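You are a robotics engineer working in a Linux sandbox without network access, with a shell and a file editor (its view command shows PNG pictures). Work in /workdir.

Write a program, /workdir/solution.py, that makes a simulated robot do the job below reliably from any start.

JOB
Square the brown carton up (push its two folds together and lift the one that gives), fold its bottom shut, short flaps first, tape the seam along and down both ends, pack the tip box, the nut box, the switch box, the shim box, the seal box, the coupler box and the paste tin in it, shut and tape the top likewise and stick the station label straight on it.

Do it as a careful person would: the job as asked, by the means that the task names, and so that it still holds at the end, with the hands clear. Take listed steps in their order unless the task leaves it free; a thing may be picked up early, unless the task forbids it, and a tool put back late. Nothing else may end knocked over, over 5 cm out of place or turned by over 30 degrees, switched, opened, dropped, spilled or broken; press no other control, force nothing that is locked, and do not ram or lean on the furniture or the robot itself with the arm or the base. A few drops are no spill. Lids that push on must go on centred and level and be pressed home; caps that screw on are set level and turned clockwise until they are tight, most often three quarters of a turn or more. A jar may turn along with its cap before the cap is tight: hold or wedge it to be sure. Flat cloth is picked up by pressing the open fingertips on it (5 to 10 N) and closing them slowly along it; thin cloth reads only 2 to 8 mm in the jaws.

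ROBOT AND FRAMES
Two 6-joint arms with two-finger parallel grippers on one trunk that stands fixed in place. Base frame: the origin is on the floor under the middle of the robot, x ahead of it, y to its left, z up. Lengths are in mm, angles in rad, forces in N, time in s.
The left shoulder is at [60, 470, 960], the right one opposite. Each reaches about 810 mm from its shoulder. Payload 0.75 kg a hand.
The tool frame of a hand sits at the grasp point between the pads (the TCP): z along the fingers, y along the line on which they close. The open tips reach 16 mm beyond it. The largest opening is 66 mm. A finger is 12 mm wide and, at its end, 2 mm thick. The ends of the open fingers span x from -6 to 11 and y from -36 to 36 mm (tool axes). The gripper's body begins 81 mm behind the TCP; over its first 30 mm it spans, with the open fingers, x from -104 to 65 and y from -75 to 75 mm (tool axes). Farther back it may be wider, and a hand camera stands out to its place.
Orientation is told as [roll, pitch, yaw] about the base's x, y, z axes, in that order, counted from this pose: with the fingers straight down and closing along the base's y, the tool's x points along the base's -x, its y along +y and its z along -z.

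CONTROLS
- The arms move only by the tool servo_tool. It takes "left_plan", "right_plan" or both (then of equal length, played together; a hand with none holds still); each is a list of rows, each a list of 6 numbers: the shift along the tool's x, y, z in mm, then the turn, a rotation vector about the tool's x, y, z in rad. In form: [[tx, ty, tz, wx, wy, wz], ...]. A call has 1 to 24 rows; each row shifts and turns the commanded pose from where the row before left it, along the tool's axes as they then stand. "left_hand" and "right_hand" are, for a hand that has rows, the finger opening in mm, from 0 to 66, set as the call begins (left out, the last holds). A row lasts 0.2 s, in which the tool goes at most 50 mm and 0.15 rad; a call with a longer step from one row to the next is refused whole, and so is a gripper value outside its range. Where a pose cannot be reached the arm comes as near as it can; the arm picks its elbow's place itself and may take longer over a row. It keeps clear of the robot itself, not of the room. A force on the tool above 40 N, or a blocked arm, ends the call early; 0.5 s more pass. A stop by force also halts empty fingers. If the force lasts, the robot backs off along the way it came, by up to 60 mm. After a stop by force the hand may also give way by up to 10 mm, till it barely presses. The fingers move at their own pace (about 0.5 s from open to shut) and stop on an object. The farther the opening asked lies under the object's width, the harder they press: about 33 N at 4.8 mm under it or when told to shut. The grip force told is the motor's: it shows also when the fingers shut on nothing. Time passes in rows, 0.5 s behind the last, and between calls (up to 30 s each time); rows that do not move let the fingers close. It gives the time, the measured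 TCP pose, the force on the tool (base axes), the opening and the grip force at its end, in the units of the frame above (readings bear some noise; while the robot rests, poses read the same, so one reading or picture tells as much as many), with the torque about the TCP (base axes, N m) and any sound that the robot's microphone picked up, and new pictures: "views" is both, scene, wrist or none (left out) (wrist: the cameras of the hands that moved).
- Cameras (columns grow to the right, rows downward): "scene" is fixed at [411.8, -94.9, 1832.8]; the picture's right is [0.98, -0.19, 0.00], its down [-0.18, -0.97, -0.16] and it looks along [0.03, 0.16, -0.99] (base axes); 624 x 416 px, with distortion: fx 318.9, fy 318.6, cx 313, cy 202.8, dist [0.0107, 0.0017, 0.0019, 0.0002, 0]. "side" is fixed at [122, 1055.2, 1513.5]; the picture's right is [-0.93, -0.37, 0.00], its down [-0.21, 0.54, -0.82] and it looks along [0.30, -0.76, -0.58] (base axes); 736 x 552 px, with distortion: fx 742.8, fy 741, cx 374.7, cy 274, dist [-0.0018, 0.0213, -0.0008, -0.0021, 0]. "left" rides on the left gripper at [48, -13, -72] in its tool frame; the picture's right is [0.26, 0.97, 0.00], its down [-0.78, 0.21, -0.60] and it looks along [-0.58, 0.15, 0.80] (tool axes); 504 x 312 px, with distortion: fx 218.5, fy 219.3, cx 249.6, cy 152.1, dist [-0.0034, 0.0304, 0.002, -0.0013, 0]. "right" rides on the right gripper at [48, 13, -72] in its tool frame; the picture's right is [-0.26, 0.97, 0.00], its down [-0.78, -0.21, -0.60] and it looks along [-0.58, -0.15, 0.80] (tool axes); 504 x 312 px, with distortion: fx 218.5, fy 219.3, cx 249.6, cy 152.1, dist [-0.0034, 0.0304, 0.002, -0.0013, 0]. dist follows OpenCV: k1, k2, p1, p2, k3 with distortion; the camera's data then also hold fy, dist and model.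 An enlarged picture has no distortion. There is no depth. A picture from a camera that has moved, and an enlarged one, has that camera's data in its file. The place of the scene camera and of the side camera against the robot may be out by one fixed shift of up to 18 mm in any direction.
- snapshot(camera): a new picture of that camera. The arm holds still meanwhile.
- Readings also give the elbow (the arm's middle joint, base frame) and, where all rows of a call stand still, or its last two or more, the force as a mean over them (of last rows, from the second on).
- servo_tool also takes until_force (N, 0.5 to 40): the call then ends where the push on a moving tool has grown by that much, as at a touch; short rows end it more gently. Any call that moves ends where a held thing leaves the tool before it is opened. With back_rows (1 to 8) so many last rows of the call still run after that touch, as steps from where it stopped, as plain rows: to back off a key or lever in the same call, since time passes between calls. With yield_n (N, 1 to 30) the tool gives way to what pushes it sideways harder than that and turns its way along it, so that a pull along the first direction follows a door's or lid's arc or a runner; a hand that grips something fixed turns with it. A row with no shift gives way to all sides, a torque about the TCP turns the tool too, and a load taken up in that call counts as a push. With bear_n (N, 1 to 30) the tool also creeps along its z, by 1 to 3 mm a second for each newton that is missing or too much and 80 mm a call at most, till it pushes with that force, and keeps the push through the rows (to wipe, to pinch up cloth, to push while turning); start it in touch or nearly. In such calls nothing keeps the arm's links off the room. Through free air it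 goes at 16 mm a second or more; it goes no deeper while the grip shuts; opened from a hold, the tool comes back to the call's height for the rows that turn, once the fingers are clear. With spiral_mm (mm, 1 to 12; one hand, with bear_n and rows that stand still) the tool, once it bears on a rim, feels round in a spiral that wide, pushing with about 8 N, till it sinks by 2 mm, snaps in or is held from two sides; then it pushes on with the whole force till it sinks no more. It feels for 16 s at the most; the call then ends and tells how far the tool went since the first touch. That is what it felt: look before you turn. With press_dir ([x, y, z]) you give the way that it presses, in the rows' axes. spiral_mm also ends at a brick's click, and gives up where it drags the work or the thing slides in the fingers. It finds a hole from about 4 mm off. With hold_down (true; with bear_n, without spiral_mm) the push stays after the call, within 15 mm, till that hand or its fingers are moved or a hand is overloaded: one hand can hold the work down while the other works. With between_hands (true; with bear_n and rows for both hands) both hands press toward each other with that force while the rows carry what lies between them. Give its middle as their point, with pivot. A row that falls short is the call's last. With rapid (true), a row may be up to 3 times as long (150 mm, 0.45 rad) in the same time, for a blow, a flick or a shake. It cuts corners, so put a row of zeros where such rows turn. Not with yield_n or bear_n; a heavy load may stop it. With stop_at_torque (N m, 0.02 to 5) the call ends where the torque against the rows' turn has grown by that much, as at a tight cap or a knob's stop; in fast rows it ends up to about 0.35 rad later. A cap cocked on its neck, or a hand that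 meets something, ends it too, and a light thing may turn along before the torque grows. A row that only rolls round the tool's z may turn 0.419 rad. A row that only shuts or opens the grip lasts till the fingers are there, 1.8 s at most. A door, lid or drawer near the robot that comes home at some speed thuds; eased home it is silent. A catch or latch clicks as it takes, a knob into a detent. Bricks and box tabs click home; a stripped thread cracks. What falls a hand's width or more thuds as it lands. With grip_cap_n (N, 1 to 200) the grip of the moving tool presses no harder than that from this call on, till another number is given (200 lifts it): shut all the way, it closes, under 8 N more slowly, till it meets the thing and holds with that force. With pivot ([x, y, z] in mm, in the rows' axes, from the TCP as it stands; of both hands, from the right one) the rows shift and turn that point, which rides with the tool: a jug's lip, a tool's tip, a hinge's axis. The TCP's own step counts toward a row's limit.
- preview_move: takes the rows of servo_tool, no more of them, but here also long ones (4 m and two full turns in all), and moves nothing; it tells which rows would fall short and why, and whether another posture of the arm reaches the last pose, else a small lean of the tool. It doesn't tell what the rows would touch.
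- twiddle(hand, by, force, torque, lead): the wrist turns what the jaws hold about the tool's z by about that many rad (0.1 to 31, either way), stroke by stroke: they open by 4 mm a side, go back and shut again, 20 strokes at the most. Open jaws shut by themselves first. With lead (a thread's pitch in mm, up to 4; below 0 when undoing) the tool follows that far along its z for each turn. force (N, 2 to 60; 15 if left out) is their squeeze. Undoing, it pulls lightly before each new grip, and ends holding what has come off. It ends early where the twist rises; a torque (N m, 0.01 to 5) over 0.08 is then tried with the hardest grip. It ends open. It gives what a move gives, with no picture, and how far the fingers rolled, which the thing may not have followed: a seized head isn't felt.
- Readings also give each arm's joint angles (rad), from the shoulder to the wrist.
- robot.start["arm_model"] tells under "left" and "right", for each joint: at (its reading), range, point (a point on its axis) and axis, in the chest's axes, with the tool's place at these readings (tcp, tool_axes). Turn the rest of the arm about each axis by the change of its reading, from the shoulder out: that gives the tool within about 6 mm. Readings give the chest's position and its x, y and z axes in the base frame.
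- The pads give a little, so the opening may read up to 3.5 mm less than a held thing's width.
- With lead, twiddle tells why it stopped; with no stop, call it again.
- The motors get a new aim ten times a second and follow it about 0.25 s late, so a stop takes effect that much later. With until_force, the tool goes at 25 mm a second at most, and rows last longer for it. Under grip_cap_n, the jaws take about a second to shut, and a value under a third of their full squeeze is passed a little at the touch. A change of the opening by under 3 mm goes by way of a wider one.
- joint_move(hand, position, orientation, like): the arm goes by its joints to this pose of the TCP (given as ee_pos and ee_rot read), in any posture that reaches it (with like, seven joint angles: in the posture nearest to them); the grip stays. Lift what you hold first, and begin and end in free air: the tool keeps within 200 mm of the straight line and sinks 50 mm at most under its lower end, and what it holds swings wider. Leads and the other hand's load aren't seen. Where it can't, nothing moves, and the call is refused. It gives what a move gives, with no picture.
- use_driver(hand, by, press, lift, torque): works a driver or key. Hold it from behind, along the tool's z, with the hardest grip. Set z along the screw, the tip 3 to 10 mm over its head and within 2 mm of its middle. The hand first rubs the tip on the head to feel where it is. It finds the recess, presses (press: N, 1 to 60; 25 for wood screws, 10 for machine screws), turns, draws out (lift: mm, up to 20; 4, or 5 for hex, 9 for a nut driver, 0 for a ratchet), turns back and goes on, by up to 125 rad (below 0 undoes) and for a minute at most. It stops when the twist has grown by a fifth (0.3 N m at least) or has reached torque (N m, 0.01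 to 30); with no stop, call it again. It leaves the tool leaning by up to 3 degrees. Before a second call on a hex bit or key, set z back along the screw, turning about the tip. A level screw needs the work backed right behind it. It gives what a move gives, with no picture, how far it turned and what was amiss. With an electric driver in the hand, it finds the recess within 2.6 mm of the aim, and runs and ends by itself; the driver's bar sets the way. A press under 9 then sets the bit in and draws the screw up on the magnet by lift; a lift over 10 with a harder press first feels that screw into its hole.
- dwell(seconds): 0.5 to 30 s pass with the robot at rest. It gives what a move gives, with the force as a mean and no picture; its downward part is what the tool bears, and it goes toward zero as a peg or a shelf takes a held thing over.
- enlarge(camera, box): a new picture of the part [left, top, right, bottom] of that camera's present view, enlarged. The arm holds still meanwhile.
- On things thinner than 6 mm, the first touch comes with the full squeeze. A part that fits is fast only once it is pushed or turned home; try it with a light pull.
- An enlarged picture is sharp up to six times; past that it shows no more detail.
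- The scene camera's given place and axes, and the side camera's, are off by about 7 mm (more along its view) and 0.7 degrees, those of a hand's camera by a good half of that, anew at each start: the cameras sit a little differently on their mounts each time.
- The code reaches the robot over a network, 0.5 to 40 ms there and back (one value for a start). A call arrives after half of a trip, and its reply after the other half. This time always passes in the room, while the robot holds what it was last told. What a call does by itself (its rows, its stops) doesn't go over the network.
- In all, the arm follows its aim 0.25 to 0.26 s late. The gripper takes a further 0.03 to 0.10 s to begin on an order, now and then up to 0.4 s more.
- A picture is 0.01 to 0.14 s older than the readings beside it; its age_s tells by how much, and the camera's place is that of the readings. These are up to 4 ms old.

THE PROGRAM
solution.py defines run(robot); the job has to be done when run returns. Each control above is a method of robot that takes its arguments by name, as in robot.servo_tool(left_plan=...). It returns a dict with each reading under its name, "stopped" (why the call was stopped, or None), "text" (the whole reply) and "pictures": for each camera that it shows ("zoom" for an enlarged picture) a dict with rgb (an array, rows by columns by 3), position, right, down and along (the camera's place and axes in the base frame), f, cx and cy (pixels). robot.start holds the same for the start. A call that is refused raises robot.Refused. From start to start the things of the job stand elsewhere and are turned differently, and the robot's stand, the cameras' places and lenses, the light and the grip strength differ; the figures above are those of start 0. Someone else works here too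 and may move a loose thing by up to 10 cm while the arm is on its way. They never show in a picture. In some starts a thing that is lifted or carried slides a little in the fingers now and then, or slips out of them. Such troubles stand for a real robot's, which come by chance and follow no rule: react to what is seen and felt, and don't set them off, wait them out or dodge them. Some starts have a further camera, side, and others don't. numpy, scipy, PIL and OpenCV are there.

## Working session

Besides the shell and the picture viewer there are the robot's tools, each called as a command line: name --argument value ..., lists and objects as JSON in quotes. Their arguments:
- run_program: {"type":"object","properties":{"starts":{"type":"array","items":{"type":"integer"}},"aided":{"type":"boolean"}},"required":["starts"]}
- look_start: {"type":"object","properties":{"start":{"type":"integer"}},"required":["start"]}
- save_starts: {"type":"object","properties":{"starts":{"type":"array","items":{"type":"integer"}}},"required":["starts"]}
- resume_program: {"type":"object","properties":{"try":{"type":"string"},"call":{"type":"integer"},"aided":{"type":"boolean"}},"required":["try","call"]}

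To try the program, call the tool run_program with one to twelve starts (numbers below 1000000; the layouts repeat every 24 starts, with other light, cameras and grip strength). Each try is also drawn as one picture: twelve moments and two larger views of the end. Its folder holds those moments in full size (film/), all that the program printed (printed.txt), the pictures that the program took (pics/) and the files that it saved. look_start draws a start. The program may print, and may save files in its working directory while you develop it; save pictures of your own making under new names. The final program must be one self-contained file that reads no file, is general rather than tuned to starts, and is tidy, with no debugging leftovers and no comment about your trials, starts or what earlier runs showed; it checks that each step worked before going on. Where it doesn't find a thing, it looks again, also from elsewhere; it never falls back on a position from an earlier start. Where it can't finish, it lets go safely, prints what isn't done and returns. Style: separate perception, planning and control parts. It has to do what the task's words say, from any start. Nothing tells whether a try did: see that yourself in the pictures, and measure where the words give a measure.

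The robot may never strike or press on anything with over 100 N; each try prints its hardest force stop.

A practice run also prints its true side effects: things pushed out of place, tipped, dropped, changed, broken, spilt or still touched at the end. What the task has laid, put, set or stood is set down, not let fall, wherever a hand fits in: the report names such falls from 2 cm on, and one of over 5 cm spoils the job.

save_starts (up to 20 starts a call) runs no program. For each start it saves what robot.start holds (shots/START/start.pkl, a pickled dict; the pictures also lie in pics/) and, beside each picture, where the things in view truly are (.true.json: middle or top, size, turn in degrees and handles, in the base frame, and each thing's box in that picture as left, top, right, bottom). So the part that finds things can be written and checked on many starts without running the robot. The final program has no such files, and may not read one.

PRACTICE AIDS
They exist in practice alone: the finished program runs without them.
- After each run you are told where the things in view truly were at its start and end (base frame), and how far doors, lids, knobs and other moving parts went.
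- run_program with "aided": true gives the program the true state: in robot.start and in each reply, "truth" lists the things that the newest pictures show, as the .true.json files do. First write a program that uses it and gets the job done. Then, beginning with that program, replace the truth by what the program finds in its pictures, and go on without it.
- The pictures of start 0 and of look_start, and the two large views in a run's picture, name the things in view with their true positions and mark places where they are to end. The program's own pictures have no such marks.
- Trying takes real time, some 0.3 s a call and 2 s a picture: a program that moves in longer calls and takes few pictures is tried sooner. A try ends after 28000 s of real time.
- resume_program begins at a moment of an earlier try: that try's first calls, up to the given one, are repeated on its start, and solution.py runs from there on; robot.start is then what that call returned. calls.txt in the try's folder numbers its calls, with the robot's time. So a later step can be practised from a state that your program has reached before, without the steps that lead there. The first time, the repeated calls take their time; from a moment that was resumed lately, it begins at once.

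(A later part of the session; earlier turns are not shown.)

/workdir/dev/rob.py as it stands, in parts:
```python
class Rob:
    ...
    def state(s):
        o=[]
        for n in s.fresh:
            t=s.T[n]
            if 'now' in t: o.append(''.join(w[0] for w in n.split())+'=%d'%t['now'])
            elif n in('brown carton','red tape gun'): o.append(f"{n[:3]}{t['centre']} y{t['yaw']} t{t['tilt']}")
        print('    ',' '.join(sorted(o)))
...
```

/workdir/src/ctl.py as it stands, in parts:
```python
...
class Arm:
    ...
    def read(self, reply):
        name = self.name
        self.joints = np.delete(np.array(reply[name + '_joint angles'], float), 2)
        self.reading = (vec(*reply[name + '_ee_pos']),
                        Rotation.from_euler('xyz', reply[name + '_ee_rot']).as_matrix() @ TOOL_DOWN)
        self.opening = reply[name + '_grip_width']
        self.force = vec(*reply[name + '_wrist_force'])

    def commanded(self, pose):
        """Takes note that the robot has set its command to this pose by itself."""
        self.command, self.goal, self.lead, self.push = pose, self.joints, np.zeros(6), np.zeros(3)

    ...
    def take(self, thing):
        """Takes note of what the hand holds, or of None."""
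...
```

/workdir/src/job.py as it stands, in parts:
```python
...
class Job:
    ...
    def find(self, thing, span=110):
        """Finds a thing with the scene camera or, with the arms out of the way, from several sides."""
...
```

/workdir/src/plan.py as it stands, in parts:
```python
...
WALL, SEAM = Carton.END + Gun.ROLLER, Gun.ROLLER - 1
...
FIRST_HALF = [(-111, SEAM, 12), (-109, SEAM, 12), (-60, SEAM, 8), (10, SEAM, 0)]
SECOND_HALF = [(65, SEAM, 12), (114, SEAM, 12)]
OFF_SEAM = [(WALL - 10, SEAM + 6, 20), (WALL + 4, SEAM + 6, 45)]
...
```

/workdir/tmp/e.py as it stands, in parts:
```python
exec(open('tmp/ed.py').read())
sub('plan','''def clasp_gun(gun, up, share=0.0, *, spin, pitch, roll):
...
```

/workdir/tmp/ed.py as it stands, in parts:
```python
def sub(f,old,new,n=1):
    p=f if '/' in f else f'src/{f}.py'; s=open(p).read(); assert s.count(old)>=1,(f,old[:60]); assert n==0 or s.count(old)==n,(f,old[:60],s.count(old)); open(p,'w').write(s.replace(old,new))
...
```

```bash
cd /workdir && cat rips; for r in 067 084 087; do ./rips $r; done 2>&1 | cut -c1-200; cat src/ctl.py | sed -n 130,305p
```

```text
#!/usr/bin/env python3
# rips RUNNO : where the rips were heard
import sys,re,glob
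for r in sorted(glob.glob(f'runs/{sys.argv[1]}_start*')):
    h='';on=False;o=[]
    for l in open(r+'/dev.txt'):
        if 'STEP' in l:
            if on: print(r[14:],len(o),*o,'| y',round(min(Y)),round(max(Y)),'pitch',P[0],P[-1])
            on='taping' in l; o=[];Y=[];P=[]
        if 'heard: ' in l: h+=' '+re.search(r"heard: ([^']*)",l)[1]
        m=re.match(r'\[(\d+) .*roller \[(.*?)\] tilt.*\] (\S+) Fw',l)
        if m and on:
            x,y,z=[float(v) for v in m[2].split()]
            for w in re.findall('rip|snap',h):
                if w=='rip': o.append(('%.0f'%x if abs(x)<122 else 'z%.0f'%z)); Y.append(y);P.append(m[3])
                elif len(o)<10: o=[];Y=[]
        if m: h=''
28 13 z-43 z-30 z-16 -113 -62 5 5 62 110 110 z-12 z-35 z-45 | y -4 2 pitch 32.0 32.3
28 13 z-45 z-33 z-16 -108 -65 8 8 66 110 110 z-13 z-34 z-45 | y -2 4 pitch 31.7 31.6
72 13 z-53 z-39 z-19 -110 -62 9 9 65 65 111 z-12 z-28 z-48 | y -1 7 pitch 30.8 31.2
72 13 z-44 z-37 z-18 -109 -62 11 11 65 65 111 z-13 z-32 z-45 | y -3 5 pitch 37.3 36.2
73 13 z-44 z-35 z-16 -112 -63 5 64 64 113 113 z-12 z-33 z-45 | y -1 3 pitch 37.2 37.0
73 14 z-43 z-33 z-20 z-17 -110 -65 8 8 63 110 110 z-14 z-31 z-48 | y -2 2 pitch 37.0 36.2
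74 13 z-48 z-31 z-15 -110 -68 3 60 60 110 110 z-14 z-32 z-45 | y -4 3 pitch 32.0 31.6
74 13 z-45 z-33 z-17 -112 -62 6 6 63 111 111 z-13 z-31 z-43 | y -5 2 pitch 38.0 37.0
75 13 z-41 z-29 z-13 -107 -67 5 5 65 111 111 z-13 z-30 z-48 | y -3 3 pitch 32.0 31.8
75 13 z-44 z-30 z-14 -107 -64 7 7 66 66 112 z-15 z-34 z-45 | y -3 3 pitch 31.8 31.6
76 13 z-48 z-32 z-17 -114 -68 -0 61 61 105 105 z-14 z-32 z-46 | y -4 1 pitch 31.8 31.9
76 14 z-50 z-36 z-18 z-24 -112 -66 4 4 65 111 111 z-14 z-35 z-45 | y -2 2 pitch 32.2 32.0
77 13 z-45 z-30 z-19 -107 -64 6 6 63 109 109 z-12 z-32 z-45 | y -3 2 pitch 34.7 33.8
77 13 z-43 z-34 z-18 -108 -66 7 7 65 65 110 z-12 z-31 z-46 | y -2 5 pitch 37.6 36.5
78 13 z-44 z-32 z-14 -109 -66 5 5 62 109 109 z-11 z-32 z-46 | y 0 2 pitch 37.6 36.5
78 13 z-48 z-36 z-19 -111 -64 8 8 65 111 111 z-14 z-31 z-45 | y -1 4 pitch 37.6 35.9
79 13 z-48 z-37 z-20 -110 -65 6 6 62 112 112 z-12 z-31 z-45 | y -3 2 pitch 31.1 30.7
79 13 z-49 z-37 z-18 -109 -59 10 10 66 66 111 z-15 z-32 z-46 | y 0 6 pitch 31.0 31.2
81 14 z-42 z-33 z-19 z-14 -110 -66 4 4 63 63 107 z-11 z-30 z-45 | y -3 4 pitch 37.7 35.6
81 13 z-44 z-32 z-18 -115 -69 6 6 64 64 109 z-10 z-31 z-47 | y 0 3 pitch 36.6 36.1
82 13 z-49 z-36 z-17 -108 -62 7 7 67 112 112 z-11 z-31 z-51 | y -3 2 pitch 31.4 30.6
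82 13 z-50 z-38 z-18 -110 -63 10 10 66 111 111 z-15 z-30 z-44 | y -2 5 pitch 31.9 30.9
83 14 z-52 z-34 z-15 -109 -64 6 6 65 65 114 114 z-15 z-31 z-45 | y -5 2 pitch 31.4 31.3
83 14 z-49 z-38 z-20 z-24 -110 -62 8 8 63 111 111 z-13 z-31 z-48 | y 1 9 pitch 30.6 30.5
120 13 z-48 z-36 z-16 -110 -63 7 7 68 68 112 z-13 z-31 z-45 | y 1 8 pitch 37.3 36.1
120 14 z-45 z-33 z-22 z-18 -108 -63 9 9 66 66 114 z-13 z-31 z-45 | y 0 6 pitch 37.1 37.1
121 14 z-47 z-32 z-17 z-22 -109 -66 6 6 64 109 109 z-14 z-30 z-46 | y 2 6 pitch 30.4 30.6
121 28 z-48 z-34 z-19 z-22 -111 -65 8 8 65 113 113 z-11 z-34 z-56 z-63 z-51 z-39 z-16 -114 -69 4 60 60 107 107 z-16 z-32 z-49 | y -8 6 pitch 31.7 31.9
122 13 z-44 z-32 z-16 -110 -65 5 62 62 111 111 z-12 z-32 z-44 | y -1 4 pitch 37.6 37.0
122 13 z-44 z-33 z-15 -111 -61 8 8 65 109 109 z-14 z-33 z-54 | y 0 5 pitch 37.9 36.6
123 15 z-46 z-36 z-15 z-22 z-19 -112 -66 5 62 62 110 110 z-16 z-32 z-46 | y -9 1 pitch 32.6 33.6
123 13 z-42 z-28 z-10 -106 -62 8 8 65 65 113 z-13 z-34 z-47 | y -4 2 pitch 32.0 32.1
124 13 z-44 z-31 z-11 -109 -65 8 8 66 66 113 z-13 z-33 z-46 | y -1 10 pitch 32.1 31.5
124 13 z-44 z-33 z-16 -108 -65 5 5 64 64 112 z-15 z-36 z-46 | y -1 4 pitch 31.7 31.8
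125 13 z-44 z-30 z-16 -110 -66 5 5 63 113 113 z-13 z-32 z-46 | y -1 3 pitch 34.7 33.7
125 13 z-46 z-36 z-16 -109 -61 6 6 64 110 110 z-13 z-32 z-44 | y -3 3 pitch 36.9 35.6
126 13 z-45 z-35 z-16 -114 -67 6 6 64 110 110 z-12 z-32 z-45 | y 0 3 pitch 38.0 36.4
126 13 z-42 z-33 z-14 -109 -65 8 8 66 115 115 z-12 z-34 z-44 | y -6 1 pitch 37.7 35.8
127 15 z-48 z-38 z-18 z-23 -104 -60 9 9 66 66 116 116 z-13 z-30 z-43 | y 3 9 pitch 31.1 30.5
127 13 z-47 z-35 z-19 -109 -62 10 10 67 67 113 z-16 z-31 z-48 | y 2 9 pitch 31.5 30.9
128 14 z-39 z-41 z-27 z-14 -109 -67 3 63 63 112 112 z-14 z-30 z-47 | y -7 -1 pitch 33.1 33.5
128 13 z-44 z-31 z-21 -110 -64 9 9 66 112 112 z-12 z-33 z-46 | y -1 6 pitch 34.4 33.4
129 13 z-46 z-37 z-18 -107 -63 6 6 64 110 110 z-12 z-29 z-42 | y -3 2 pitch 36.7 35.9
129 13 z-42 z-28 z-17 -107 -63 8 8 65 65 112 z-13 z-30 z-46 | y -3 5 pitch 33.2 32.1
130 13 z-48 z-35 z-15 -109 -66 7 7 67 112 112 z-18 z-25 z-50 | y 0 7 pitch 34.7 34.7
130 14 z-48 z-32 z-18 z-22 -110 -67 8 8 63 112 112 z-15 z-30 z-47 | y -1 6 pitch 33.8 32.5
131 13 z-49 z-36 z-14 -108 -62 9 9 65 111 111 z-11 z-30 z-44 | y -5 1 pitch 34.2 33.3
131 14 z-44 z-31 z-21 z-14 -107 -60 9 9 64 111 111 z-14 z-34 z-43 | y -6 1 pitch 37.0 35.5
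144 13 z-49 z-32 z-14 -107 -63 10 10 66 66 115 z-15 z-31 z-45 | y -4 3 pitch 33.4 33.5
147 34 z-29 z-40 z-18 z-20 -115 -71 2 60 60 105 108 z-40 z-28 z-17 -115 -73 -2 58 58 107 107 z-44 z-31 z-18 -116 -73 -1 57 57 106 106 z-16 z-36 z-48 | y -2 8 pitch 32.4 31.8
148 13 z-43 z-32 z-15 -111 -69 3 3 59 106 106 z-14 z-33 z-48 | y -6 2 pitch 32.9 32.4
151 14 z-51 z-36 z-32 -115 -67 7 7 58 58 106 z14 z-14 z-32 z-46 | y -12 -4 pitch 35.2 33.9
152 13 z-50 z-39 z-16 -114 -69 3 62 62 109 109 z-10 z-31 z-45 | y -4 0 pitch 37.4 36.7
Traceback (most recent call last):
  File "/workdir/./rips", line 8, in <module>
    if on: print(r[14:],len(o),*o,'| y',round(min(Y)),round(max(Y)),'pitch',P[0],P[-1])
                                              ~~~^^^
ValueError: min() iterable argument is empty
        pitch, s = np.arccos(np.clip(m[2, 2], -1, 1)), self.sign
        return [vec(s * waist, lean - self.BEND, bend + self.BEND, s * np.arctan2(k * m[1, 2], k * m[0, 2]),
                    k * pitch, s * np.arctan2(k * m[2, 1], -k * m[2, 0])) - self.zero for k in (1, -1)]

    def nearest(self, pose, joints):
        options = [joints + wrap(q - joints, 2 * np.pi) for q in self.postures(pose)]
        return min(options, key=lambda q: np.abs(q - joints).sum(), default=None)

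    def slack(self, joints):
        """The least room (rad) that the joints have to their limits, and the wrist to the axis of the waist."""
        ahead = np.sin(joints[..., 1] + self.BEND) + np.sin(joints[..., 1] + joints[..., 2])
        return min((joints - self.LOW).min(), (self.HIGH - joints).min(), ahead.min() - 0.25)

    def trace(self, joints, poses, step=25.0):
        """The joints along straight lines through the poses, or None where the arm cannot follow."""
        track, here = [joints], self.pose_at(joints)
        for pose in poses:
            distance, angle = gap(here, pose)
            count = int(max(distance, angle * 200) / step) + 1
            for i in range(1, count + 1):
                joints = self.nearest(blend(here, pose, i / count), joints)
                if joints is None or self.slack(joints) < 0.02:
                    return None
                track.append(joints)
            here = pose
        return np.array(track)

    def lead_range(self, joints):
        """The lead that carries each joint backward and forward against its friction and its sag."""
        elbow, wrist, place, axes, hinges = self.chain(joints)
        masses = ((0.8, (self.shoulder + elbow) / 2, 1), (0.75, (elbow + wrist) / 2, 2),
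                  (0.8, wrist + axes @ vec(-15, 0, 70), 5), (self.load, place + axes[:, 2] * 40, 5))
        pivots = np.array([self.shoulder, self.shoulder, elbow, wrist, wrist, wrist])
        torques = [np.cross(centre - pivots, hinges)[:, 2] * mass * 0.00981 * (np.arange(6) <= last)
                   for mass, centre, last in masses]
        torque = sum(torques) - (np.cross(place + axes @ self.contact - pivots, self.push) * hinges).sum(1) / 1000
        sag = np.clip(torque * self.SOFTNESS, -self.MOST_SAG, self.MOST_SAG)
        friction = 0.15 + np.abs(torque) * vec(0, 0.095, 0.09, 0, 0, 0)
        return np.radians(-sag - friction), np.radians(-sag + friction)

    def row_to(self, joints, push):
        """The servo row that takes the arm on to these joint angles, exerting that force."""
        self.push = push
        self.lead = np.clip(self.lead + 15 * (joints - self.goal), *self.lead_range(joints))
        self.goal = joints
        before, self.command = self.command, self.chain(joints + self.lead)[2:4]
        distance, angle = gap(before, self.command)
        self.command = blend(before, self.command, 1 / max(1, distance / 49.5, angle / 0.148))
        shift, axes = compose(inverse(before), self.command)
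        return [float(v) for v in (*shift, *rot_log(axes))]


class Rig:
    """Both arms: smooth moves along true poses, with the joints' friction made up for."""

    def __init__(self, robot):
        self.robot = robot
        self.arms = {name: Arm(name) for name in HANDS}
        self.left, self.right = self.arms.values()
        self.strips = [0]   # how often tape has been heard to rip off its roll, from snap to snap
        self.note(robot.start)
        for arm in self.arms.values():
            arm.commanded(arm.reading)

    def note(self, reply):
        for arm in self.arms.values():
            arm.read(reply)
        more, *new = (sounds.count('rip') for sounds in str(reply.get('heard')).split('snap'))
        self.strips[-1:] = self.strips[-1] + more, *new
        return reply

    def check(self, reply):
        """Raises Failed where a move ended early; the robot then holds the arms where they are."""
        if reply['stopped'] or 'out of reach' in reply['text']:
            for arm in self.arms.values():
                arm.commanded(arm.reading)
            raise Failed(f"a move ended early ({reply['stopped'] or 'out of reach'})")
        for arm in self.arms.values():
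            if arm.lost:
                raise Failed(f'the {arm.name} hand has lost what it held')

    def play(self, tracks, **options):
        """Takes the arms together along their tracks, which have joint angles and a force for each row."""
        count = max(map(len, tracks.values()))
        for part in np.array_split(range(count), -(-count // 24)):
            plans = {arm.name + '_plan': [arm.row_to(*track[row]) for row in part] for arm, track in tracks.items()}
            self.check(self.note(self.robot.servo_tool(**plans, **options)))

    def swing(self, arm, joints):
        """Takes an arm to a posture by the robot's own joint move, unless that is refused or the load is heavy."""
        pose = arm.chain(joints)[2:4]
        if arm.load < 0.3:
            with contextlib.suppress(self.robot.Refused):
                reply = self.note(self.robot.joint_move(hand=arm.name, position=pose[0].tolist(),
                                                        orientation=euler(pose[1] @ TOOL_DOWN),
                                                        like=np.insert(joints, 2, 0).tolist()))
                arm.commanded(pose)
                return self.check(reply)
        return self.glide(arm, joints)

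    def glide(self, arm, joints):
        """Takes an arm to a posture by servo rows that turn all its joints evenly."""
        start = arm.goal
        eighths = self.lengths([arm.pose_at(q) for q in np.linspace(start, joints, 9)])
        length = max(8 * eighths.max(), 200 * np.abs(joints - start).max())
        self.play({arm: [(start + (joints - start) * done / length, arm.push) for done in self.pace(length, 28)]})
        if np.abs(arm.joints - joints).max() > 0.3:
            arm.commanded(arm.command)
            raise Failed(f'the {arm.name} arm has taken another posture')

    def move(self, left=None, right=None, speed=170.0, wait=0, push=None, **options):
        """Moves the hands together, along straight lines, through a pose or a list of poses each.

        push names the force that a hand is to exert from the end of the first leg on.
        """
        paths = {arm: [arm.target] + (poses if isinstance(poses, list) else [poses])
                 for arm, poses in ((self.left, left), (self.right, right)) if poses is not None}
        more = {arm: (push or {}).get(arm.name, arm.push) - arm.push for arm in paths}
        legs = np.max([self.lengths(path) for path in paths.values()], 0)
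        legs[0] = max(legs[0], *(2 * np.linalg.norm(force) for force in more.values()))
        marks = np.interp(self.pace(legs.sum(), speed * 0.2), np.cumsum([0, *legs]), np.arange(len(legs) + 1))
        tracks = {arm: [] for arm in paths}
        for arm, path in paths.items():
            joints = arm.goal
            for mark in [*marks, *[len(legs)] * wait]:
                leg = min(int(mark), len(legs) - 1)
                joints = arm.nearest(blend(path[leg], path[leg + 1], mark - leg), joints)
                if joints is None:
                    raise Failed(f'the {arm.name} hand cannot reach {path[leg + 1][0].round()}')
                tracks[arm].append((joints, arm.push + more[arm] * min(mark, 1)))
        self.play(tracks, **options)

    @staticmethod
    def lengths(poses):
        """The length of each leg of a way; a turn counts as a distance."""
        return np.array([max(distance, angle * 280, 1e-3) for distance, angle in map(gap, poses, poses[1:])])

    @staticmethod
    def pace(length, step):
        """Distances along a way, one for each row, that start and end gently."""
        for count in itertools.count(1):
            index = np.arange(count)
            steps = np.minimum(step, np.minimum(8.0 * 2.0 ** np.minimum(index, 4), 2.5 ** np.minimum(count - index, 5)))
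            if steps.sum() >= length:
                return np.cumsum(steps) * length / steps.sum()

    def go(self, arm, poses, opening=None, push=None, **options):
        if push is not None:
            options['push'] = {arm.name: push}
        if opening is not None:
            options[arm.name + '_hand'] = arm.asked = float(opening)
        self.move(**{arm.name: poses}, **options)

    def bear(self, arm, newtons):
        """Presses a hand down until it reads at least that force."""
        for _ in range(5):
            if arm.force[2] < newtons:
                more = min(newtons + 2 - arm.force[2], 12)
                self.go(arm, shifted(arm.target, -EZ), push=arm.push - EZ * more, wait=2)

    def lower(self, arm, way, heights):
        """Goes down a way, height by height, until the hand or its load rests. Gives the height at which it does."""
        free = arm.give[2]
        for height in heights:
            self.go(arm, way(height), speed=35)
            if arm.give[2] > free + 3:
                break
        return height + arm.give[2] - free

    def pause(self, seconds):
        self.note(self.robot.dwell(seconds=seconds))

    def grip(self, arm, opening, **options):
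        self.go(arm, arm.target, opening, wait=2, **options)
```

```bash
cd /workdir && python3 - <<'E'
exec(open('tmp/ed.py').read())
sub('plan','(114, SEAM, 12)','(117, SEAM, 12)')
E
grep -n "END = \|END,\|TOP" src/things.py | head -5; awk 'length>120{print FILENAME": "FNR}' src/*.py; ./mk; time ./dryall 2>&1 | cut -c1-260
```

```text
275:        x, y, z = place + axes @ vec(0, side * (carton.WIDTH / 4 + 1), carton.TOP)
323:    END, TOP, FLOOR = LENGTH / 2 + THICK, HINGE[FAR] + THICK / 2, HINGE[HEAD] - THICK / 2
0: carry [440. -70. 145.] {'force': 5}; carry [440. -60. 150.] {'force': 16}; pair 0.94 [20, 90, 180, 1, 42]; OK t=890 real=28
1: pair DRAG carton [ 0. 12.  0.]; carry [390 -60 150] {'force': 5}; carry [390 -60 150] {'force': 16}; 19 l0.39 touch_wall; pair 0.67 [-35, -90, 0, 1, 42]; OK t=899 real=35
2: pair DRAG carton [-25.   0.   0.]; carry [375 -60 150] {'force': 5}; carry [390 -50 155] {'force': 16}; 19 l0.28 touch_wall; 19 r0.36 touch_wall; pair 0.97 [0, 90, 180, 1, 35]; OK t=899 real=33
3: carry [440. -70. 150.] {'force': 5}; carry [440. -60. 150.] {'force': 16}; pair 0.90 [-20, 90, 0, 1, 42]; OK t=881 real=26
4: carry [442. -50. 150.] {'force': 5}; 14 l0.36 pick_good; 14 l0.36 pick_good; carry [442. -50. 150.] {'force': 16}; 19 r0.39 touch_wall; pair 0.97 [0, 90, 180, 1, 35]; OK t=874 real=28
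5: pair DRAG carton [ 0.  0. -6.]; carry [375 -50 155] {'force': 5}; carry [390 -40 150] {'force': 16}; 19 l0.39 touch_wall; pair 0.41 [-50, 90, 0, 1, 42]; OK t=902 real=31
6: carry [390 -60 155] {'force': 5}; carry [390 -50 150] {'force': 16}; pair 0.41 [-50, 90, 0, 1, 42]; OK t=898 real=32
7: carry [390 -60 150] {'force': 5}; carry [390 -60 150] {'force': 16}; 19 l0.39 touch_wall; pair 0.67 [-35, -90, 0, 1, 42]; OK t=881 real=28
8: carry [390 -60 150] {'force': 5}; carry [390 -60 150] {'force': 16}; 19 l0.39 touch_wall; pair 0.98 [0, 90, 180, 1, 35]; OK t=872 real=26
9: carry [375 -60 155] {'force': 5}; carry [390 -50 150] {'force': 16}; pair 0.94 [20, 90, 180, 1, 42]; OK t=896 real=27
10: pair DRAG carton [  0. -12.   0.]; carry [390 -60 150] {'force': 5}; 13 l0.39 pick_good; 13 l0.39 pick_good; 15 l-0.19 pick_good; 15 l-0.19 pick_good; pair DRAG seal box [-30.   0.   0.]; carry [390 -60 150] {'force': 16}; 19 l0.39 touch_wall; pair 0.67 [-
11: carry [440. -70. 145.] {'force': 5}; carry [440. -60. 150.] {'force': 16}; 19 r0.33 touch_wall; pair 0.96 [0, 90, 180, 1, 35]; OK t=878 real=25
13: carry [390 -60 150] {'force': 5}; carry [390 -60 150] {'force': 16}; 19 l0.39 touch_wall; pair 0.90 [-20, 90, 0, 1, 42]; OK t=904 real=34
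real	3m31.246s
user	6m30.134s
sys	0m1.297s
```

```bash
cd /workdir && sed -n 200,216p runs/087_start153/calls.txt | cut -c1-160; cat > dev/h10.py <<'E'
def upgrade(job):
    job.right.take(None); job.gun.upset=True
    for a in (job.left,job.right): a.commanded(a.reading)
    job.gun.state[:]=(601,-263,22); job.gun.standing=True
    job.find(job.gun)
E
./mk last=9 retry h10.py runs/087_start153:7
```

```text
200 297.6 s servo_tool
201 301.0 s servo_tool
202 302.0 s dwell
203 305.4 s servo_tool
204 308.7 s servo_tool
205 310.4 s servo_tool
206 314.1 s servo_tool
207 317.8 s servo_tool
208 318.7 s servo_tool
209 319.4 s servo_tool
210 320.8 s servo_tool
211 320.8 s enlarge
212 325.9 s joint_move
213 325.9 s enlarge
214 328.3 s servo_tool
215 328.3 s enlarge
216 330.5 s servo_tool
runs/087_start153 call 202
```

resume_program --try "087_start153" --call 213 --aided true

```text
start 153: the program ran to its end; ended at 470 s after 82 calls; force stops 0; side effects: none; picture: runs/088_start153/film.png
truly, at the start (base frame, mm): brown carton middle [396.0, 128.0, 742.0], turned -86.0 degrees; tip box middle [299.0, 306.0, 756.0], turned -80.0 degrees; brown carton inside top [352.0, 125.0, 828.0], turned -86.0 degrees; nut box middle [284.0, 444.0, 758.0], turned -80.0 degrees; switch box middle [378.0, 305.0, 754.0], turned -92.0 degrees; shim box middle [373.0, 393.0, 751.0], turned -73.0 degrees; seal box middle [481.0, 328.0, 755.0], turned -109.0 degrees; coupler box middle [501.0, 416.0, 755.0], turned -107.0 degrees; paste tin middle [563.0, 332.0, 757.0], turned -91.0 degrees; station label middle [398.0, -496.0, 815.0], turned -76.0 degrees; brown carton back bottom flap middle [314.0, -48.0, 752.0], turned to 0.0 degrees (shut 90.0, open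 0.0); brown carton back wall middle [408.0, -41.0, 752.0], turned to 178.0 degrees (shut 90.0, open 0.0); brown carton right bottom flap middle [321.0, -82.0, 745.0], turned to -0.0 degrees (shut 90.0, open 0.0); brown carton right wall middle [410.0, -77.0, 745.0], turned to 2.0 degrees (shut 90.0, open 0.0); brown carton front bottom flap middle [303.0, 122.0, 742.0], turned to 0.0 degrees (shut 90.0, open 0.0); brown carton back top flap middle [502.0, -35.0, 752.0], turned to 0.0 degrees (shut 90.0, open 0.0)
truly, at the end (base frame, mm): brown carton middle [346.0, -133.0, 876.0], turned -27.0 degrees; tip box middle [299.0, 306.0, 756.0], turned -80.0 degrees; brown carton inside top [386.0, -56.0, 921.0], turned -27.0 degrees; nut box middle [284.0, 444.0, 758.0], turned -80.0 degrees; switch box middle [378.0, 305.0, 754.0], turned -92.0 degrees; shim box middle [373.0, 393.0, 751.0], turned -73.0 degrees; seal box middle [481.0, 328.0, 755.0], turned -109.0 degrees; coupler box middle [501.0, 416.0, 755.0], turned -107.0 degrees; paste tin middle [563.0, 332.0, 757.0], turned -91.0 degrees; station label middle [398.0, -496.0, 815.0], turned -76.0 degrees; red tape gun middle [443.0, -275.0, 769.0], turned 10.0 degrees; brown carton front top flap middle [347.0, -132.0, 783.0], turned to 1.4 degrees (shut 90.0, open 0.0); label feeder middle [423.0, -489.0, 777.0], turned -76.0 degrees; brown carton right wall middle [493.0, -111.0, 876.0], turned to 90.8 degrees (shut 90.0, open 0.0); brown carton right top flap middle [493.0, -111.0, 787.0], turned to -0.0 degrees (shut 90.0, open 0.0); brown carton front bottom flap middle [366.0, -95.0, 927.0], turned to 90.2 degrees (shut 90.0, open 0.0)
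truly, parts that move: brown carton back bottom flap turns from 90 (shut) to 0 (open) degrees: 0 at the start, 0 to 90.3 on the way, 90.3 at the end; brown carton back wall turns from 90 (shut) to 0 (open) degrees: 178 at the start, 45 to 178 on the way, 89.2 at the end; brown carton right bottom flap turns from 90 (shut) to 0 (open) degrees: -0 at the start, -0 to 119.5 on the way, 90 at the end; brown carton right wall turns from 90 (shut) to 0 (open) degrees: 2 at the start, 2 to 135 on the way, 90.8 at the end; brown carton front bottom flap turns from 90 (shut) to 0 (open) degrees: 0 at the start, 0 to 90.3 on the way, 90.2 at the end; brown carton back top flap turns from 90 (shut) to 0 (open) degrees: 0 at the start, 0 to 0 on the way, 0 at the end; brown carton left bottom flap turns from 90 (shut) to 0 (open) degrees: 0 at the start, 0 to 125.6 on the way, 90 at the end; brown carton left wall turns from 90 (shut) to 0 (open) degrees: 2 at the start, 2 to 135 on the way, 90.8 at the end
OK t=470 real=231
```

```bash
cd /workdir && grep -n "plan\|see\|PRINT\|STEP" runs/088_start153/dev.txt | cut -c1-220 | head -30
```

```text
1:[204 326s] see tape gun True 0.47 35 [ 601.4 -263.3   22.1] ERR None
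2:[204 326s] STEP 7 taping the bottom
3:[204 326s] plan right -3.99 ('pick_gun', {'askew': -5}, array([-0.3,  1. ,  2. , -1.3, -1.6, -1.5])) 0.0s slack 0.17 q2@5/6 step 0.06 room (-56, 1, 'sph34@[ 370. -439.  696.]')
4:[204 326s] plan right 0.70 ('clasp_gun', {'spin': 0, 'pitch': 90, 'roll': 35, 'aside': 30}, array([ 0.3,  0.3,  1.9,  0. ,  0.9, -0. ])) 0.2s slack 0.64 q2@12/19 step 0.17 room (9, 1, 'sph16@[ 449. -367.  813.]')
6:[207 330s] see tape gun True 0.63 57 [ 600.9 -262.1   22.3] ERR [-16.7  50.6   0.3]
12:[215 346s] see tape gun True 0.47 47 [ 584.  -272.6   22.9] ERR [-2.6  3.   0.9]
13:[215 346s] plan right 0.72 ('pick_gun', {'askew': -5}, array([ 0.5,  0.2,  2.6, -2.8,  0.5, -0.2])) 0.0s slack 0.19 q4@5/6 step 0.09 room (8, 2, 'sph44@[ 251. -348.  765.]')
15:[219 353s] see tape gun True 0.74 32 [ 583.4 -274.2   22.3] ERR [-3.2  1.5  0.3]
20:[222 358s] plan right 0.93 ('carry_gun', {'height': 1240, 'swerve': 50}, array([ 0.3, -0.3,  1.9,  0.1,  1.5, -2.5])) 0.0s slack 0.55 q6@0/26 step 0.10 room (47, 0, 'self')
65:[246 402s] plan left 0.98 ('hold_far', {'toward': 115, 'pitch': 50}, array([ 0.8,  0.5,  1.3,  0.6,  1. , -1.1])) 0.0s slack 0.70 q2@3/4 step 0.04 room (19, 1, 'sph13@[365.  25. 955.]')
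100:[268 444s] STEP 8 putting the tape gun back
101:[268 444s] plan right 0.94 ('carry_gun', {'height': 1240, 'swerve': 50}, array([ 0.3, -0.3,  1.9,  0. ,  1.5, -2.5])) 0.1s slack 0.56 q6@0/26 step 0.10 room (49, 0, 'self')
104:[270 451s] plan right 0.83 ('pick_gun', {'askew': 0, 'ahead': 0}, array([ 0.6,  0.2,  2.5, -2.4,  0.6, -0.4])) 0.0s slack 0.47 q4@5/6 step 0.09 room (8, 2, 'sph56@[ 242. -319.  765.]')
114:[279 468s] see tape gun True 0.81 48 [ 589.5 -300.5   10.4] ERR [-2.7  1.8  0.4]
115:[280] PRINT OK t=470 real=231
```

View /workdir/runs/088_start153/film.png

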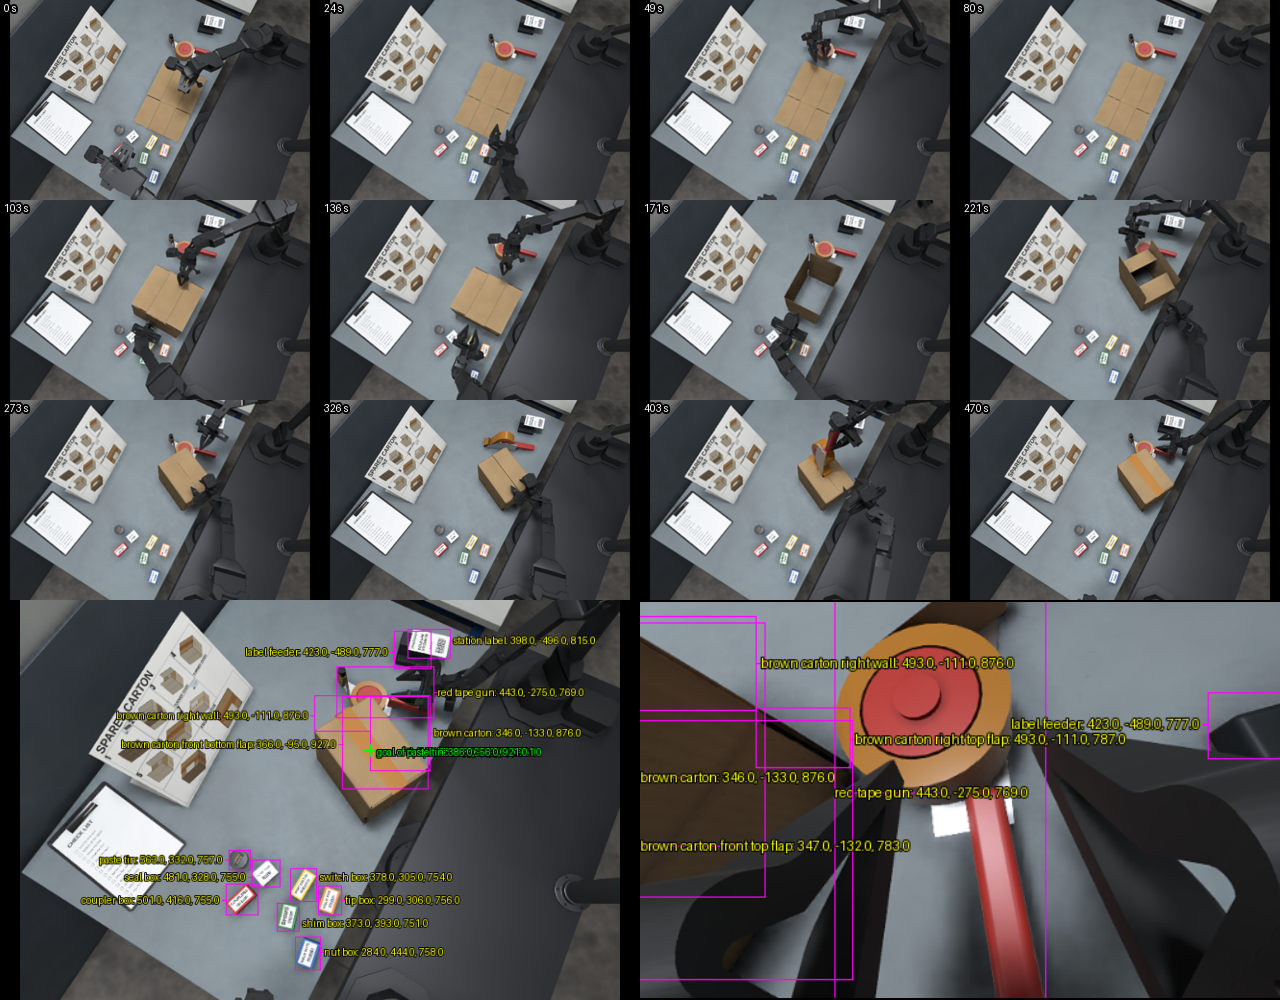

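```bash
cd /workdir && ./mk final && cp solution.py tmp/final_B.py && rm -rf tmp/src_089 && cp -r src tmp/src_089 && python3 -m pyflakes solution.py 2>&1 | head; python3 -c "import ast;ast.parse(open('solution.py').read())"; wc solution.py; sed -n 1,30p solution.py
```

```text
python3.13: No module named pyflakes
  2215  12794 106321 solution.py
"""Erects a flat carton, tapes its bottom, packs it, tapes its top and labels it.

Parts, in this order: geometry, control, models, perception, planning, the job's steps.
Lengths are in mm and angles in degrees, except joint angles (rad).
A pose is a pair (place, axes) in the base frame.
"""
import contextlib
import copy
import functools
import itertools
from collections import namedtuple

import cv2
import numpy as np
from scipy.ndimage import map_coordinates
from scipy.spatial.distance import cdist
from scipy.spatial.transform import Rotation

# ---------------------------------------------------------------------------
# Geometry
# ---------------------------------------------------------------------------

EX, EY, EZ = np.eye(3)
HANDS = ('left', 'right')
TOOL_DOWN = np.diag([-1.0, 1.0, -1.0])
TIP = 16.0
TABLE = 740.0


def vec(*values):
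```

run_program --starts '[192,193,194,195,196,197,198,199,200,201,202,203]'

```text
start 192: the program ran to its end; ended at 987 s after 616 calls; force stops 0; side effects: none; picture: runs/089_start192/film.png
truly, at the start (base frame, mm): brown carton middle [417.0, 128.0, 742.0], turned -85.0 degrees; tip box middle [384.0, 328.0, 756.0], turned -64.0 degrees; brown carton inside top [372.0, 125.0, 828.0], turned -85.0 degrees; nut box middle [384.0, 428.0, 758.0], turned -70.0 degrees; switch box middle [450.0, 334.0, 754.0], turned -89.0 degrees; shim box middle [479.0, 428.0, 751.0], turned -85.0 degrees; seal box middle [545.0, 310.0, 755.0], turned -95.0 degrees; coupler box middle [551.0, 404.0, 755.0], turned -109.0 degrees; paste tin middle [641.0, 255.0, 757.0], turned -64.0 degrees; station label middle [633.0, -436.0, 815.0], turned -86.0 degrees; brown carton back bottom flap middle [337.0, -49.0, 752.0], turned to 0.0 degrees (shut 90.0, open 0.0); brown carton right bottom flap middle [344.0, -84.0, 745.0], turned to -0.0 degrees (shut 90.0, open 0.0); brown carton back wall middle [431.0, -41.0, 752.0], turned to 178.0 degrees (shut 90.0, open 0.0); brown carton left wall middle [414.0, 163.0, 749.0], turned to 2.0 degrees (shut 90.0, open 0.0); brown carton left bottom flap middle [324.0, 156.0, 749.0], turned to 0.0 degrees (shut 90.0, open 0.0); brown carton front bottom flap middle [323.0, 120.0, 742.0], turned to 0.0 degrees (shut 90.0, open 0.0)
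truly, at the end (base frame, mm): brown carton middle [504.0, 23.0, 792.0], turned -37.0 degrees; tip box middle [421.0, 41.0, 763.0], turned 140.0 degrees; brown carton inside top [451.0, -46.0, 748.0], turned -37.0 degrees; nut box middle [380.0, -12.0, 765.0], turned 143.0 degrees; switch box middle [420.0, -90.0, 761.0], turned 144.0 degrees; shim box middle [490.0, -2.0, 754.0], turned 141.0 degrees; seal box middle [484.0, -132.0, 762.0], turned -30.0 degrees; coupler box middle [450.0, -43.0, 760.0], turned -35.0 degrees; paste tin middle [524.0, -72.0, 764.0], turned -41.0 degrees; station label middle [425.0, -85.0, 845.0], turned -128.0 degrees
truly, parts that move: brown carton back bottom flap turns from 90 (shut) to 0 (open) degrees: 0 at the start, 0 to 90.3 on the way, 90 at the end; brown carton right bottom flap turns from 90 (shut) to 0 (open) degrees: -0 at the start, -0 to 123.1 on the way, 89.7 at the end; brown carton back wall turns from 90 (shut) to 0 (open) degrees: 178 at the start, 45 to 178 on the way, 90.5 at the end; brown carton left wall turns from 90 (shut) to 0 (open) degrees: 2 at the start, 2 to 135 on the way, 89.5 at the end; brown carton left bottom flap turns from 90 (shut) to 0 (open) degrees: 0 at the start, 0 to 125.3 on the way, 89.7 at the end; brown carton front bottom flap turns from 90 (shut) to 0 (open) degrees: 0 at the start, 0 to 90.3 on the way, 90 at the end; brown carton right wall turns from 90 (shut) to 0 (open) degrees: 2 at the start, 2 to 135 on the way, 89.5 at the end; brown carton left top flap turns from 90 (shut) to 0 (open) degrees: 0 at the start, 0 to 129 on the way, 90 at the end
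While packing the coupler box: a move ended early (stopped in row 6 (left hand): the held thing left the tool; the commanded pose is now the measured one)
The carton is packed, taped and labelled.

start 193: the program ran to its end; ended at 1019 s after 617 calls; force stops 0; side effects: none; picture: runs/089_start193/film.png
truly, at the start (base frame, mm): brown carton middle [452.0, 100.0, 742.0], turned -91.0 degrees; tip box middle [288.0, 334.0, 756.0], turned -100.0 degrees; brown carton inside top [407.0, 100.0, 828.0], turned -91.0 degrees; nut box middle [279.0, 430.0, 758.0], turned -86.0 degrees; switch box middle [383.0, 351.0, 754.0], turned -70.0 degrees; shim box middle [388.0, 443.0, 751.0], turned -87.0 degrees; seal box middle [487.0, 292.0, 755.0], turned -53.0 degrees; coupler box middle [464.0, 432.0, 755.0], turned -69.0 degrees; paste tin middle [563.0, 382.0, 757.0], turned -63.0 degrees; station label middle [332.0, -458.0, 815.0], turned -126.0 degrees; brown carton back bottom flap middle [356.0, -69.0, 752.0], turned to 0.0 degrees (shut 90.0, open 0.0); brown carton right bottom flap middle [359.0, -104.0, 745.0], turned to -0.0 degrees (shut 90.0, open 0.0); brown carton front bottom flap middle [358.0, 101.0, 742.0], turned to 0.0 degrees (shut 90.0, open 0.0); brown carton left bottom flap middle [362.0, 136.0, 749.0], turned to 0.0 degrees (shut 90.0, open 0.0); brown carton back wall middle [450.0, -70.0, 752.0], turned to 178.0 degrees (shut 90.0, open 0.0); brown carton left wall middle [452.0, 135.0, 749.0], turned to 2.0 degrees (shut 90.0, open 0.0)
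truly, at the end (base frame, mm): brown carton middle [451.0, 12.0, 792.0], turned -39.0 degrees; tip box middle [368.0, 31.0, 763.0], turned -39.0 degrees; brown carton inside top [397.0, -56.0, 748.0], turned -39.0 degrees; nut box middle [329.0, -20.0, 765.0], turned 141.0 degrees; switch box middle [368.0, -96.0, 759.0], turned 145.0 degrees; shim box middle [438.0, -11.0, 754.0], turned 138.0 degrees; seal box middle [425.0, -136.0, 762.0], turned -37.0 degrees; coupler box middle [400.0, -53.0, 760.0], turned 141.0 degrees; paste tin middle [470.0, -81.0, 764.0], turned 29.0 degrees; station label middle [369.0, -90.0, 845.0], turned 51.0 degrees; label feeder middle [353.0, -474.0, 777.0], turned -126.0 degrees; red tape gun middle [419.0, -288.0, 769.0], turned -9.0 degrees
truly, parts that move: brown carton back bottom flap turns from 90 (shut) to 0 (open) degrees: 0 at the start, 0 to 90.3 on the way, 90 at the end; brown carton right bottom flap turns from 90 (shut) to 0 (open) degrees: -0 at the start, -0 to 121.8 on the way, 89.7 at the end; brown carton front bottom flap turns from 90 (shut) to 0 (open) degrees: 0 at the start, 0 to 90.3 on the way, 90 at the end; brown carton left bottom flap turns from 90 (shut) to 0 (open) degrees: 0 at the start, 0 to 129 on the way, 89.7 at the end; brown carton back wall turns from 90 (shut) to 0 (open) degrees: 178 at the start, 45 to 178 on the way, 91.6 at the end; brown carton left wall turns from 90 (shut) to 0 (open) degrees: 2 at the start, 2 to 135 on the way, 88.4 at the end; brown carton left top flap turns from 90 (shut) to 0 (open) degrees: 0 at the start, 0 to 129.6 on the way, 90 at the end; brown carton front top flap turns from 90 (shut) to 0 (open) degrees: 0 at the start, 0 to 90.3 on the way, 90.2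 at the end
While packing the paste tin: the jaws have missed the paste tin
The carton is packed, taped and labelled.

start 194: the program ran to its end; ended at 999 s after 605 calls; force stops 0; side effects: none; picture: runs/089_start194/film.png
truly, at the start (base frame, mm): tip box middle [273.0, 320.0, 756.0], turned -83.0 degrees; brown carton inside top [336.0, 94.0, 828.0], turned -77.0 degrees; nut box middle [281.0, 405.0, 758.0], turned -92.0 degrees; switch box middle [383.0, 299.0, 754.0], turned -83.0 degrees; shim box middle [359.0, 402.0, 751.0], turned -85.0 degrees; seal box middle [475.0, 345.0, 755.0], turned -87.0 degrees; coupler box middle [474.0, 448.0, 755.0], turned -100.0 degrees; paste tin middle [553.0, 299.0, 757.0], turned -118.0 degrees; station label middle [495.0, -450.0, 815.0], turned -77.0 degrees; brown carton back bottom flap middle [325.0, -82.0, 752.0], turned to 0.0 degrees (shut 90.0, open 0.0); brown carton front bottom flap middle [288.0, 83.0, 742.0], turned to 0.0 degrees (shut 90.0, open 0.0); brown carton left bottom flap middle [284.0, 118.0, 749.0], turned to 0.0 degrees (shut 90.0, open 0.0); brown carton right bottom flap middle [336.0, -116.0, 745.0], turned to -0.0 degrees (shut 90.0, open 0.0); brown carton back wall middle [416.0, -62.0, 752.0], turned to 178.0 degrees (shut 90.0, open 0.0); brown carton left wall middle [372.0, 138.0, 749.0], turned to 2.0 degrees (shut 90.0, open 0.0); brown carton right wall middle [424.0, -96.0, 745.0], turned to 2.0 degrees (shut 90.0, open 0.0)
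truly, at the end (base frame, mm): brown carton middle [443.0, 20.0, 792.0], turned -38.0 degrees; tip box middle [363.0, 36.0, 763.0], turned 141.0 degrees; brown carton inside top [390.0, -48.0, 748.0], turned -38.0 degrees; nut box middle [323.0, -14.0, 765.0], turned 141.0 degrees; switch box middle [360.0, -91.0, 759.0], turned 143.0 degrees; shim box middle [430.0, -4.0, 754.0], turned 139.0 degrees; seal box middle [422.0, -136.0, 762.0], turned -34.0 degrees; coupler box middle [393.0, -48.0, 758.0], turned -38.0 degrees; paste tin middle [463.0, -74.0, 764.0], turned -67.0 degrees; station label middle [365.0, -84.0, 845.0], turned 53.0 degrees; label feeder middle [521.0, -444.0, 777.0], turned -77.0 degrees
truly, parts that move: brown carton back bottom flap turns from 90 (shut) to 0 (open) degrees: 0 at the start, 0 to 90.3 on the way, 90 at the end; brown carton front bottom flap turns from 90 (shut) to 0 (open) degrees: 0 at the start, 0 to 90.3 on the way, 90 at the end; brown carton left bottom flap turns from 90 (shut) to 0 (open) degrees: 0 at the start, 0 to 123 on the way, 89.7 at the end; brown carton right bottom flap turns from 90 (shut) to 0 (open) degrees: -0 at the start, -0 to 124 on the way, 89.7 at the end; brown carton back wall turns from 90 (shut) to 0 (open) degrees: 178 at the start, 45 to 178 on the way, 92 at the end; brown carton left wall turns from 90 (shut) to 0 (open) degrees: 2 at the start, 2 to 135 on the way, 88 at the end; brown carton right wall turns from 90 (shut) to 0 (open) degrees: 2 at the start, 2 to 135 on the way, 88 at the end; brown carton left top flap turns from 90 (shut) to 0 (open) degrees: 0 at the start, 0 to 125.5 on the way, 90 at the end
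The carton is packed, taped and labelled.

start 195: the program ran to its end; ended at 1035 s after 638 calls; force stops 0; side effects: none; picture: runs/089_start195/film.png
truly, at the start (base frame, mm): brown carton middle [423.0, 117.0, 742.0], turned -82.0 degrees; tip box middle [386.0, 308.0, 756.0], turned -97.0 degrees; brown carton inside top [379.0, 111.0, 828.0], turned -82.0 degrees; nut box middle [398.0, 410.0, 758.0], turned -94.0 degrees; switch box middle [475.0, 322.0, 754.0], turned -90.0 degrees; shim box middle [487.0, 418.0, 751.0], turned -65.0 degrees; seal box middle [560.0, 327.0, 755.0], turned -112.0 degrees; coupler box middle [583.0, 424.0, 755.0], turned -78.0 degrees; paste tin middle [654.0, 222.0, 757.0], turned -94.0 degrees; station label middle [403.0, -458.0, 815.0], turned -101.0 degrees; brown carton back bottom flap middle [353.0, -64.0, 752.0], turned to 0.0 degrees (shut 90.0, open 0.0); brown carton left bottom flap middle [329.0, 140.0, 749.0], turned to 0.0 degrees (shut 90.0, open 0.0); brown carton right bottom flap middle [361.0, -98.0, 745.0], turned to -0.0 degrees (shut 90.0, open 0.0); brown carton front bottom flap middle [330.0, 105.0, 742.0], turned to 0.0 degrees (shut 90.0, open 0.0); brown carton left wall middle [419.0, 152.0, 749.0], turned to 2.0 degrees (shut 90.0, open 0.0); brown carton back wall middle [446.0, -51.0, 752.0], turned to 178.0 degrees (shut 90.0, open 0.0)
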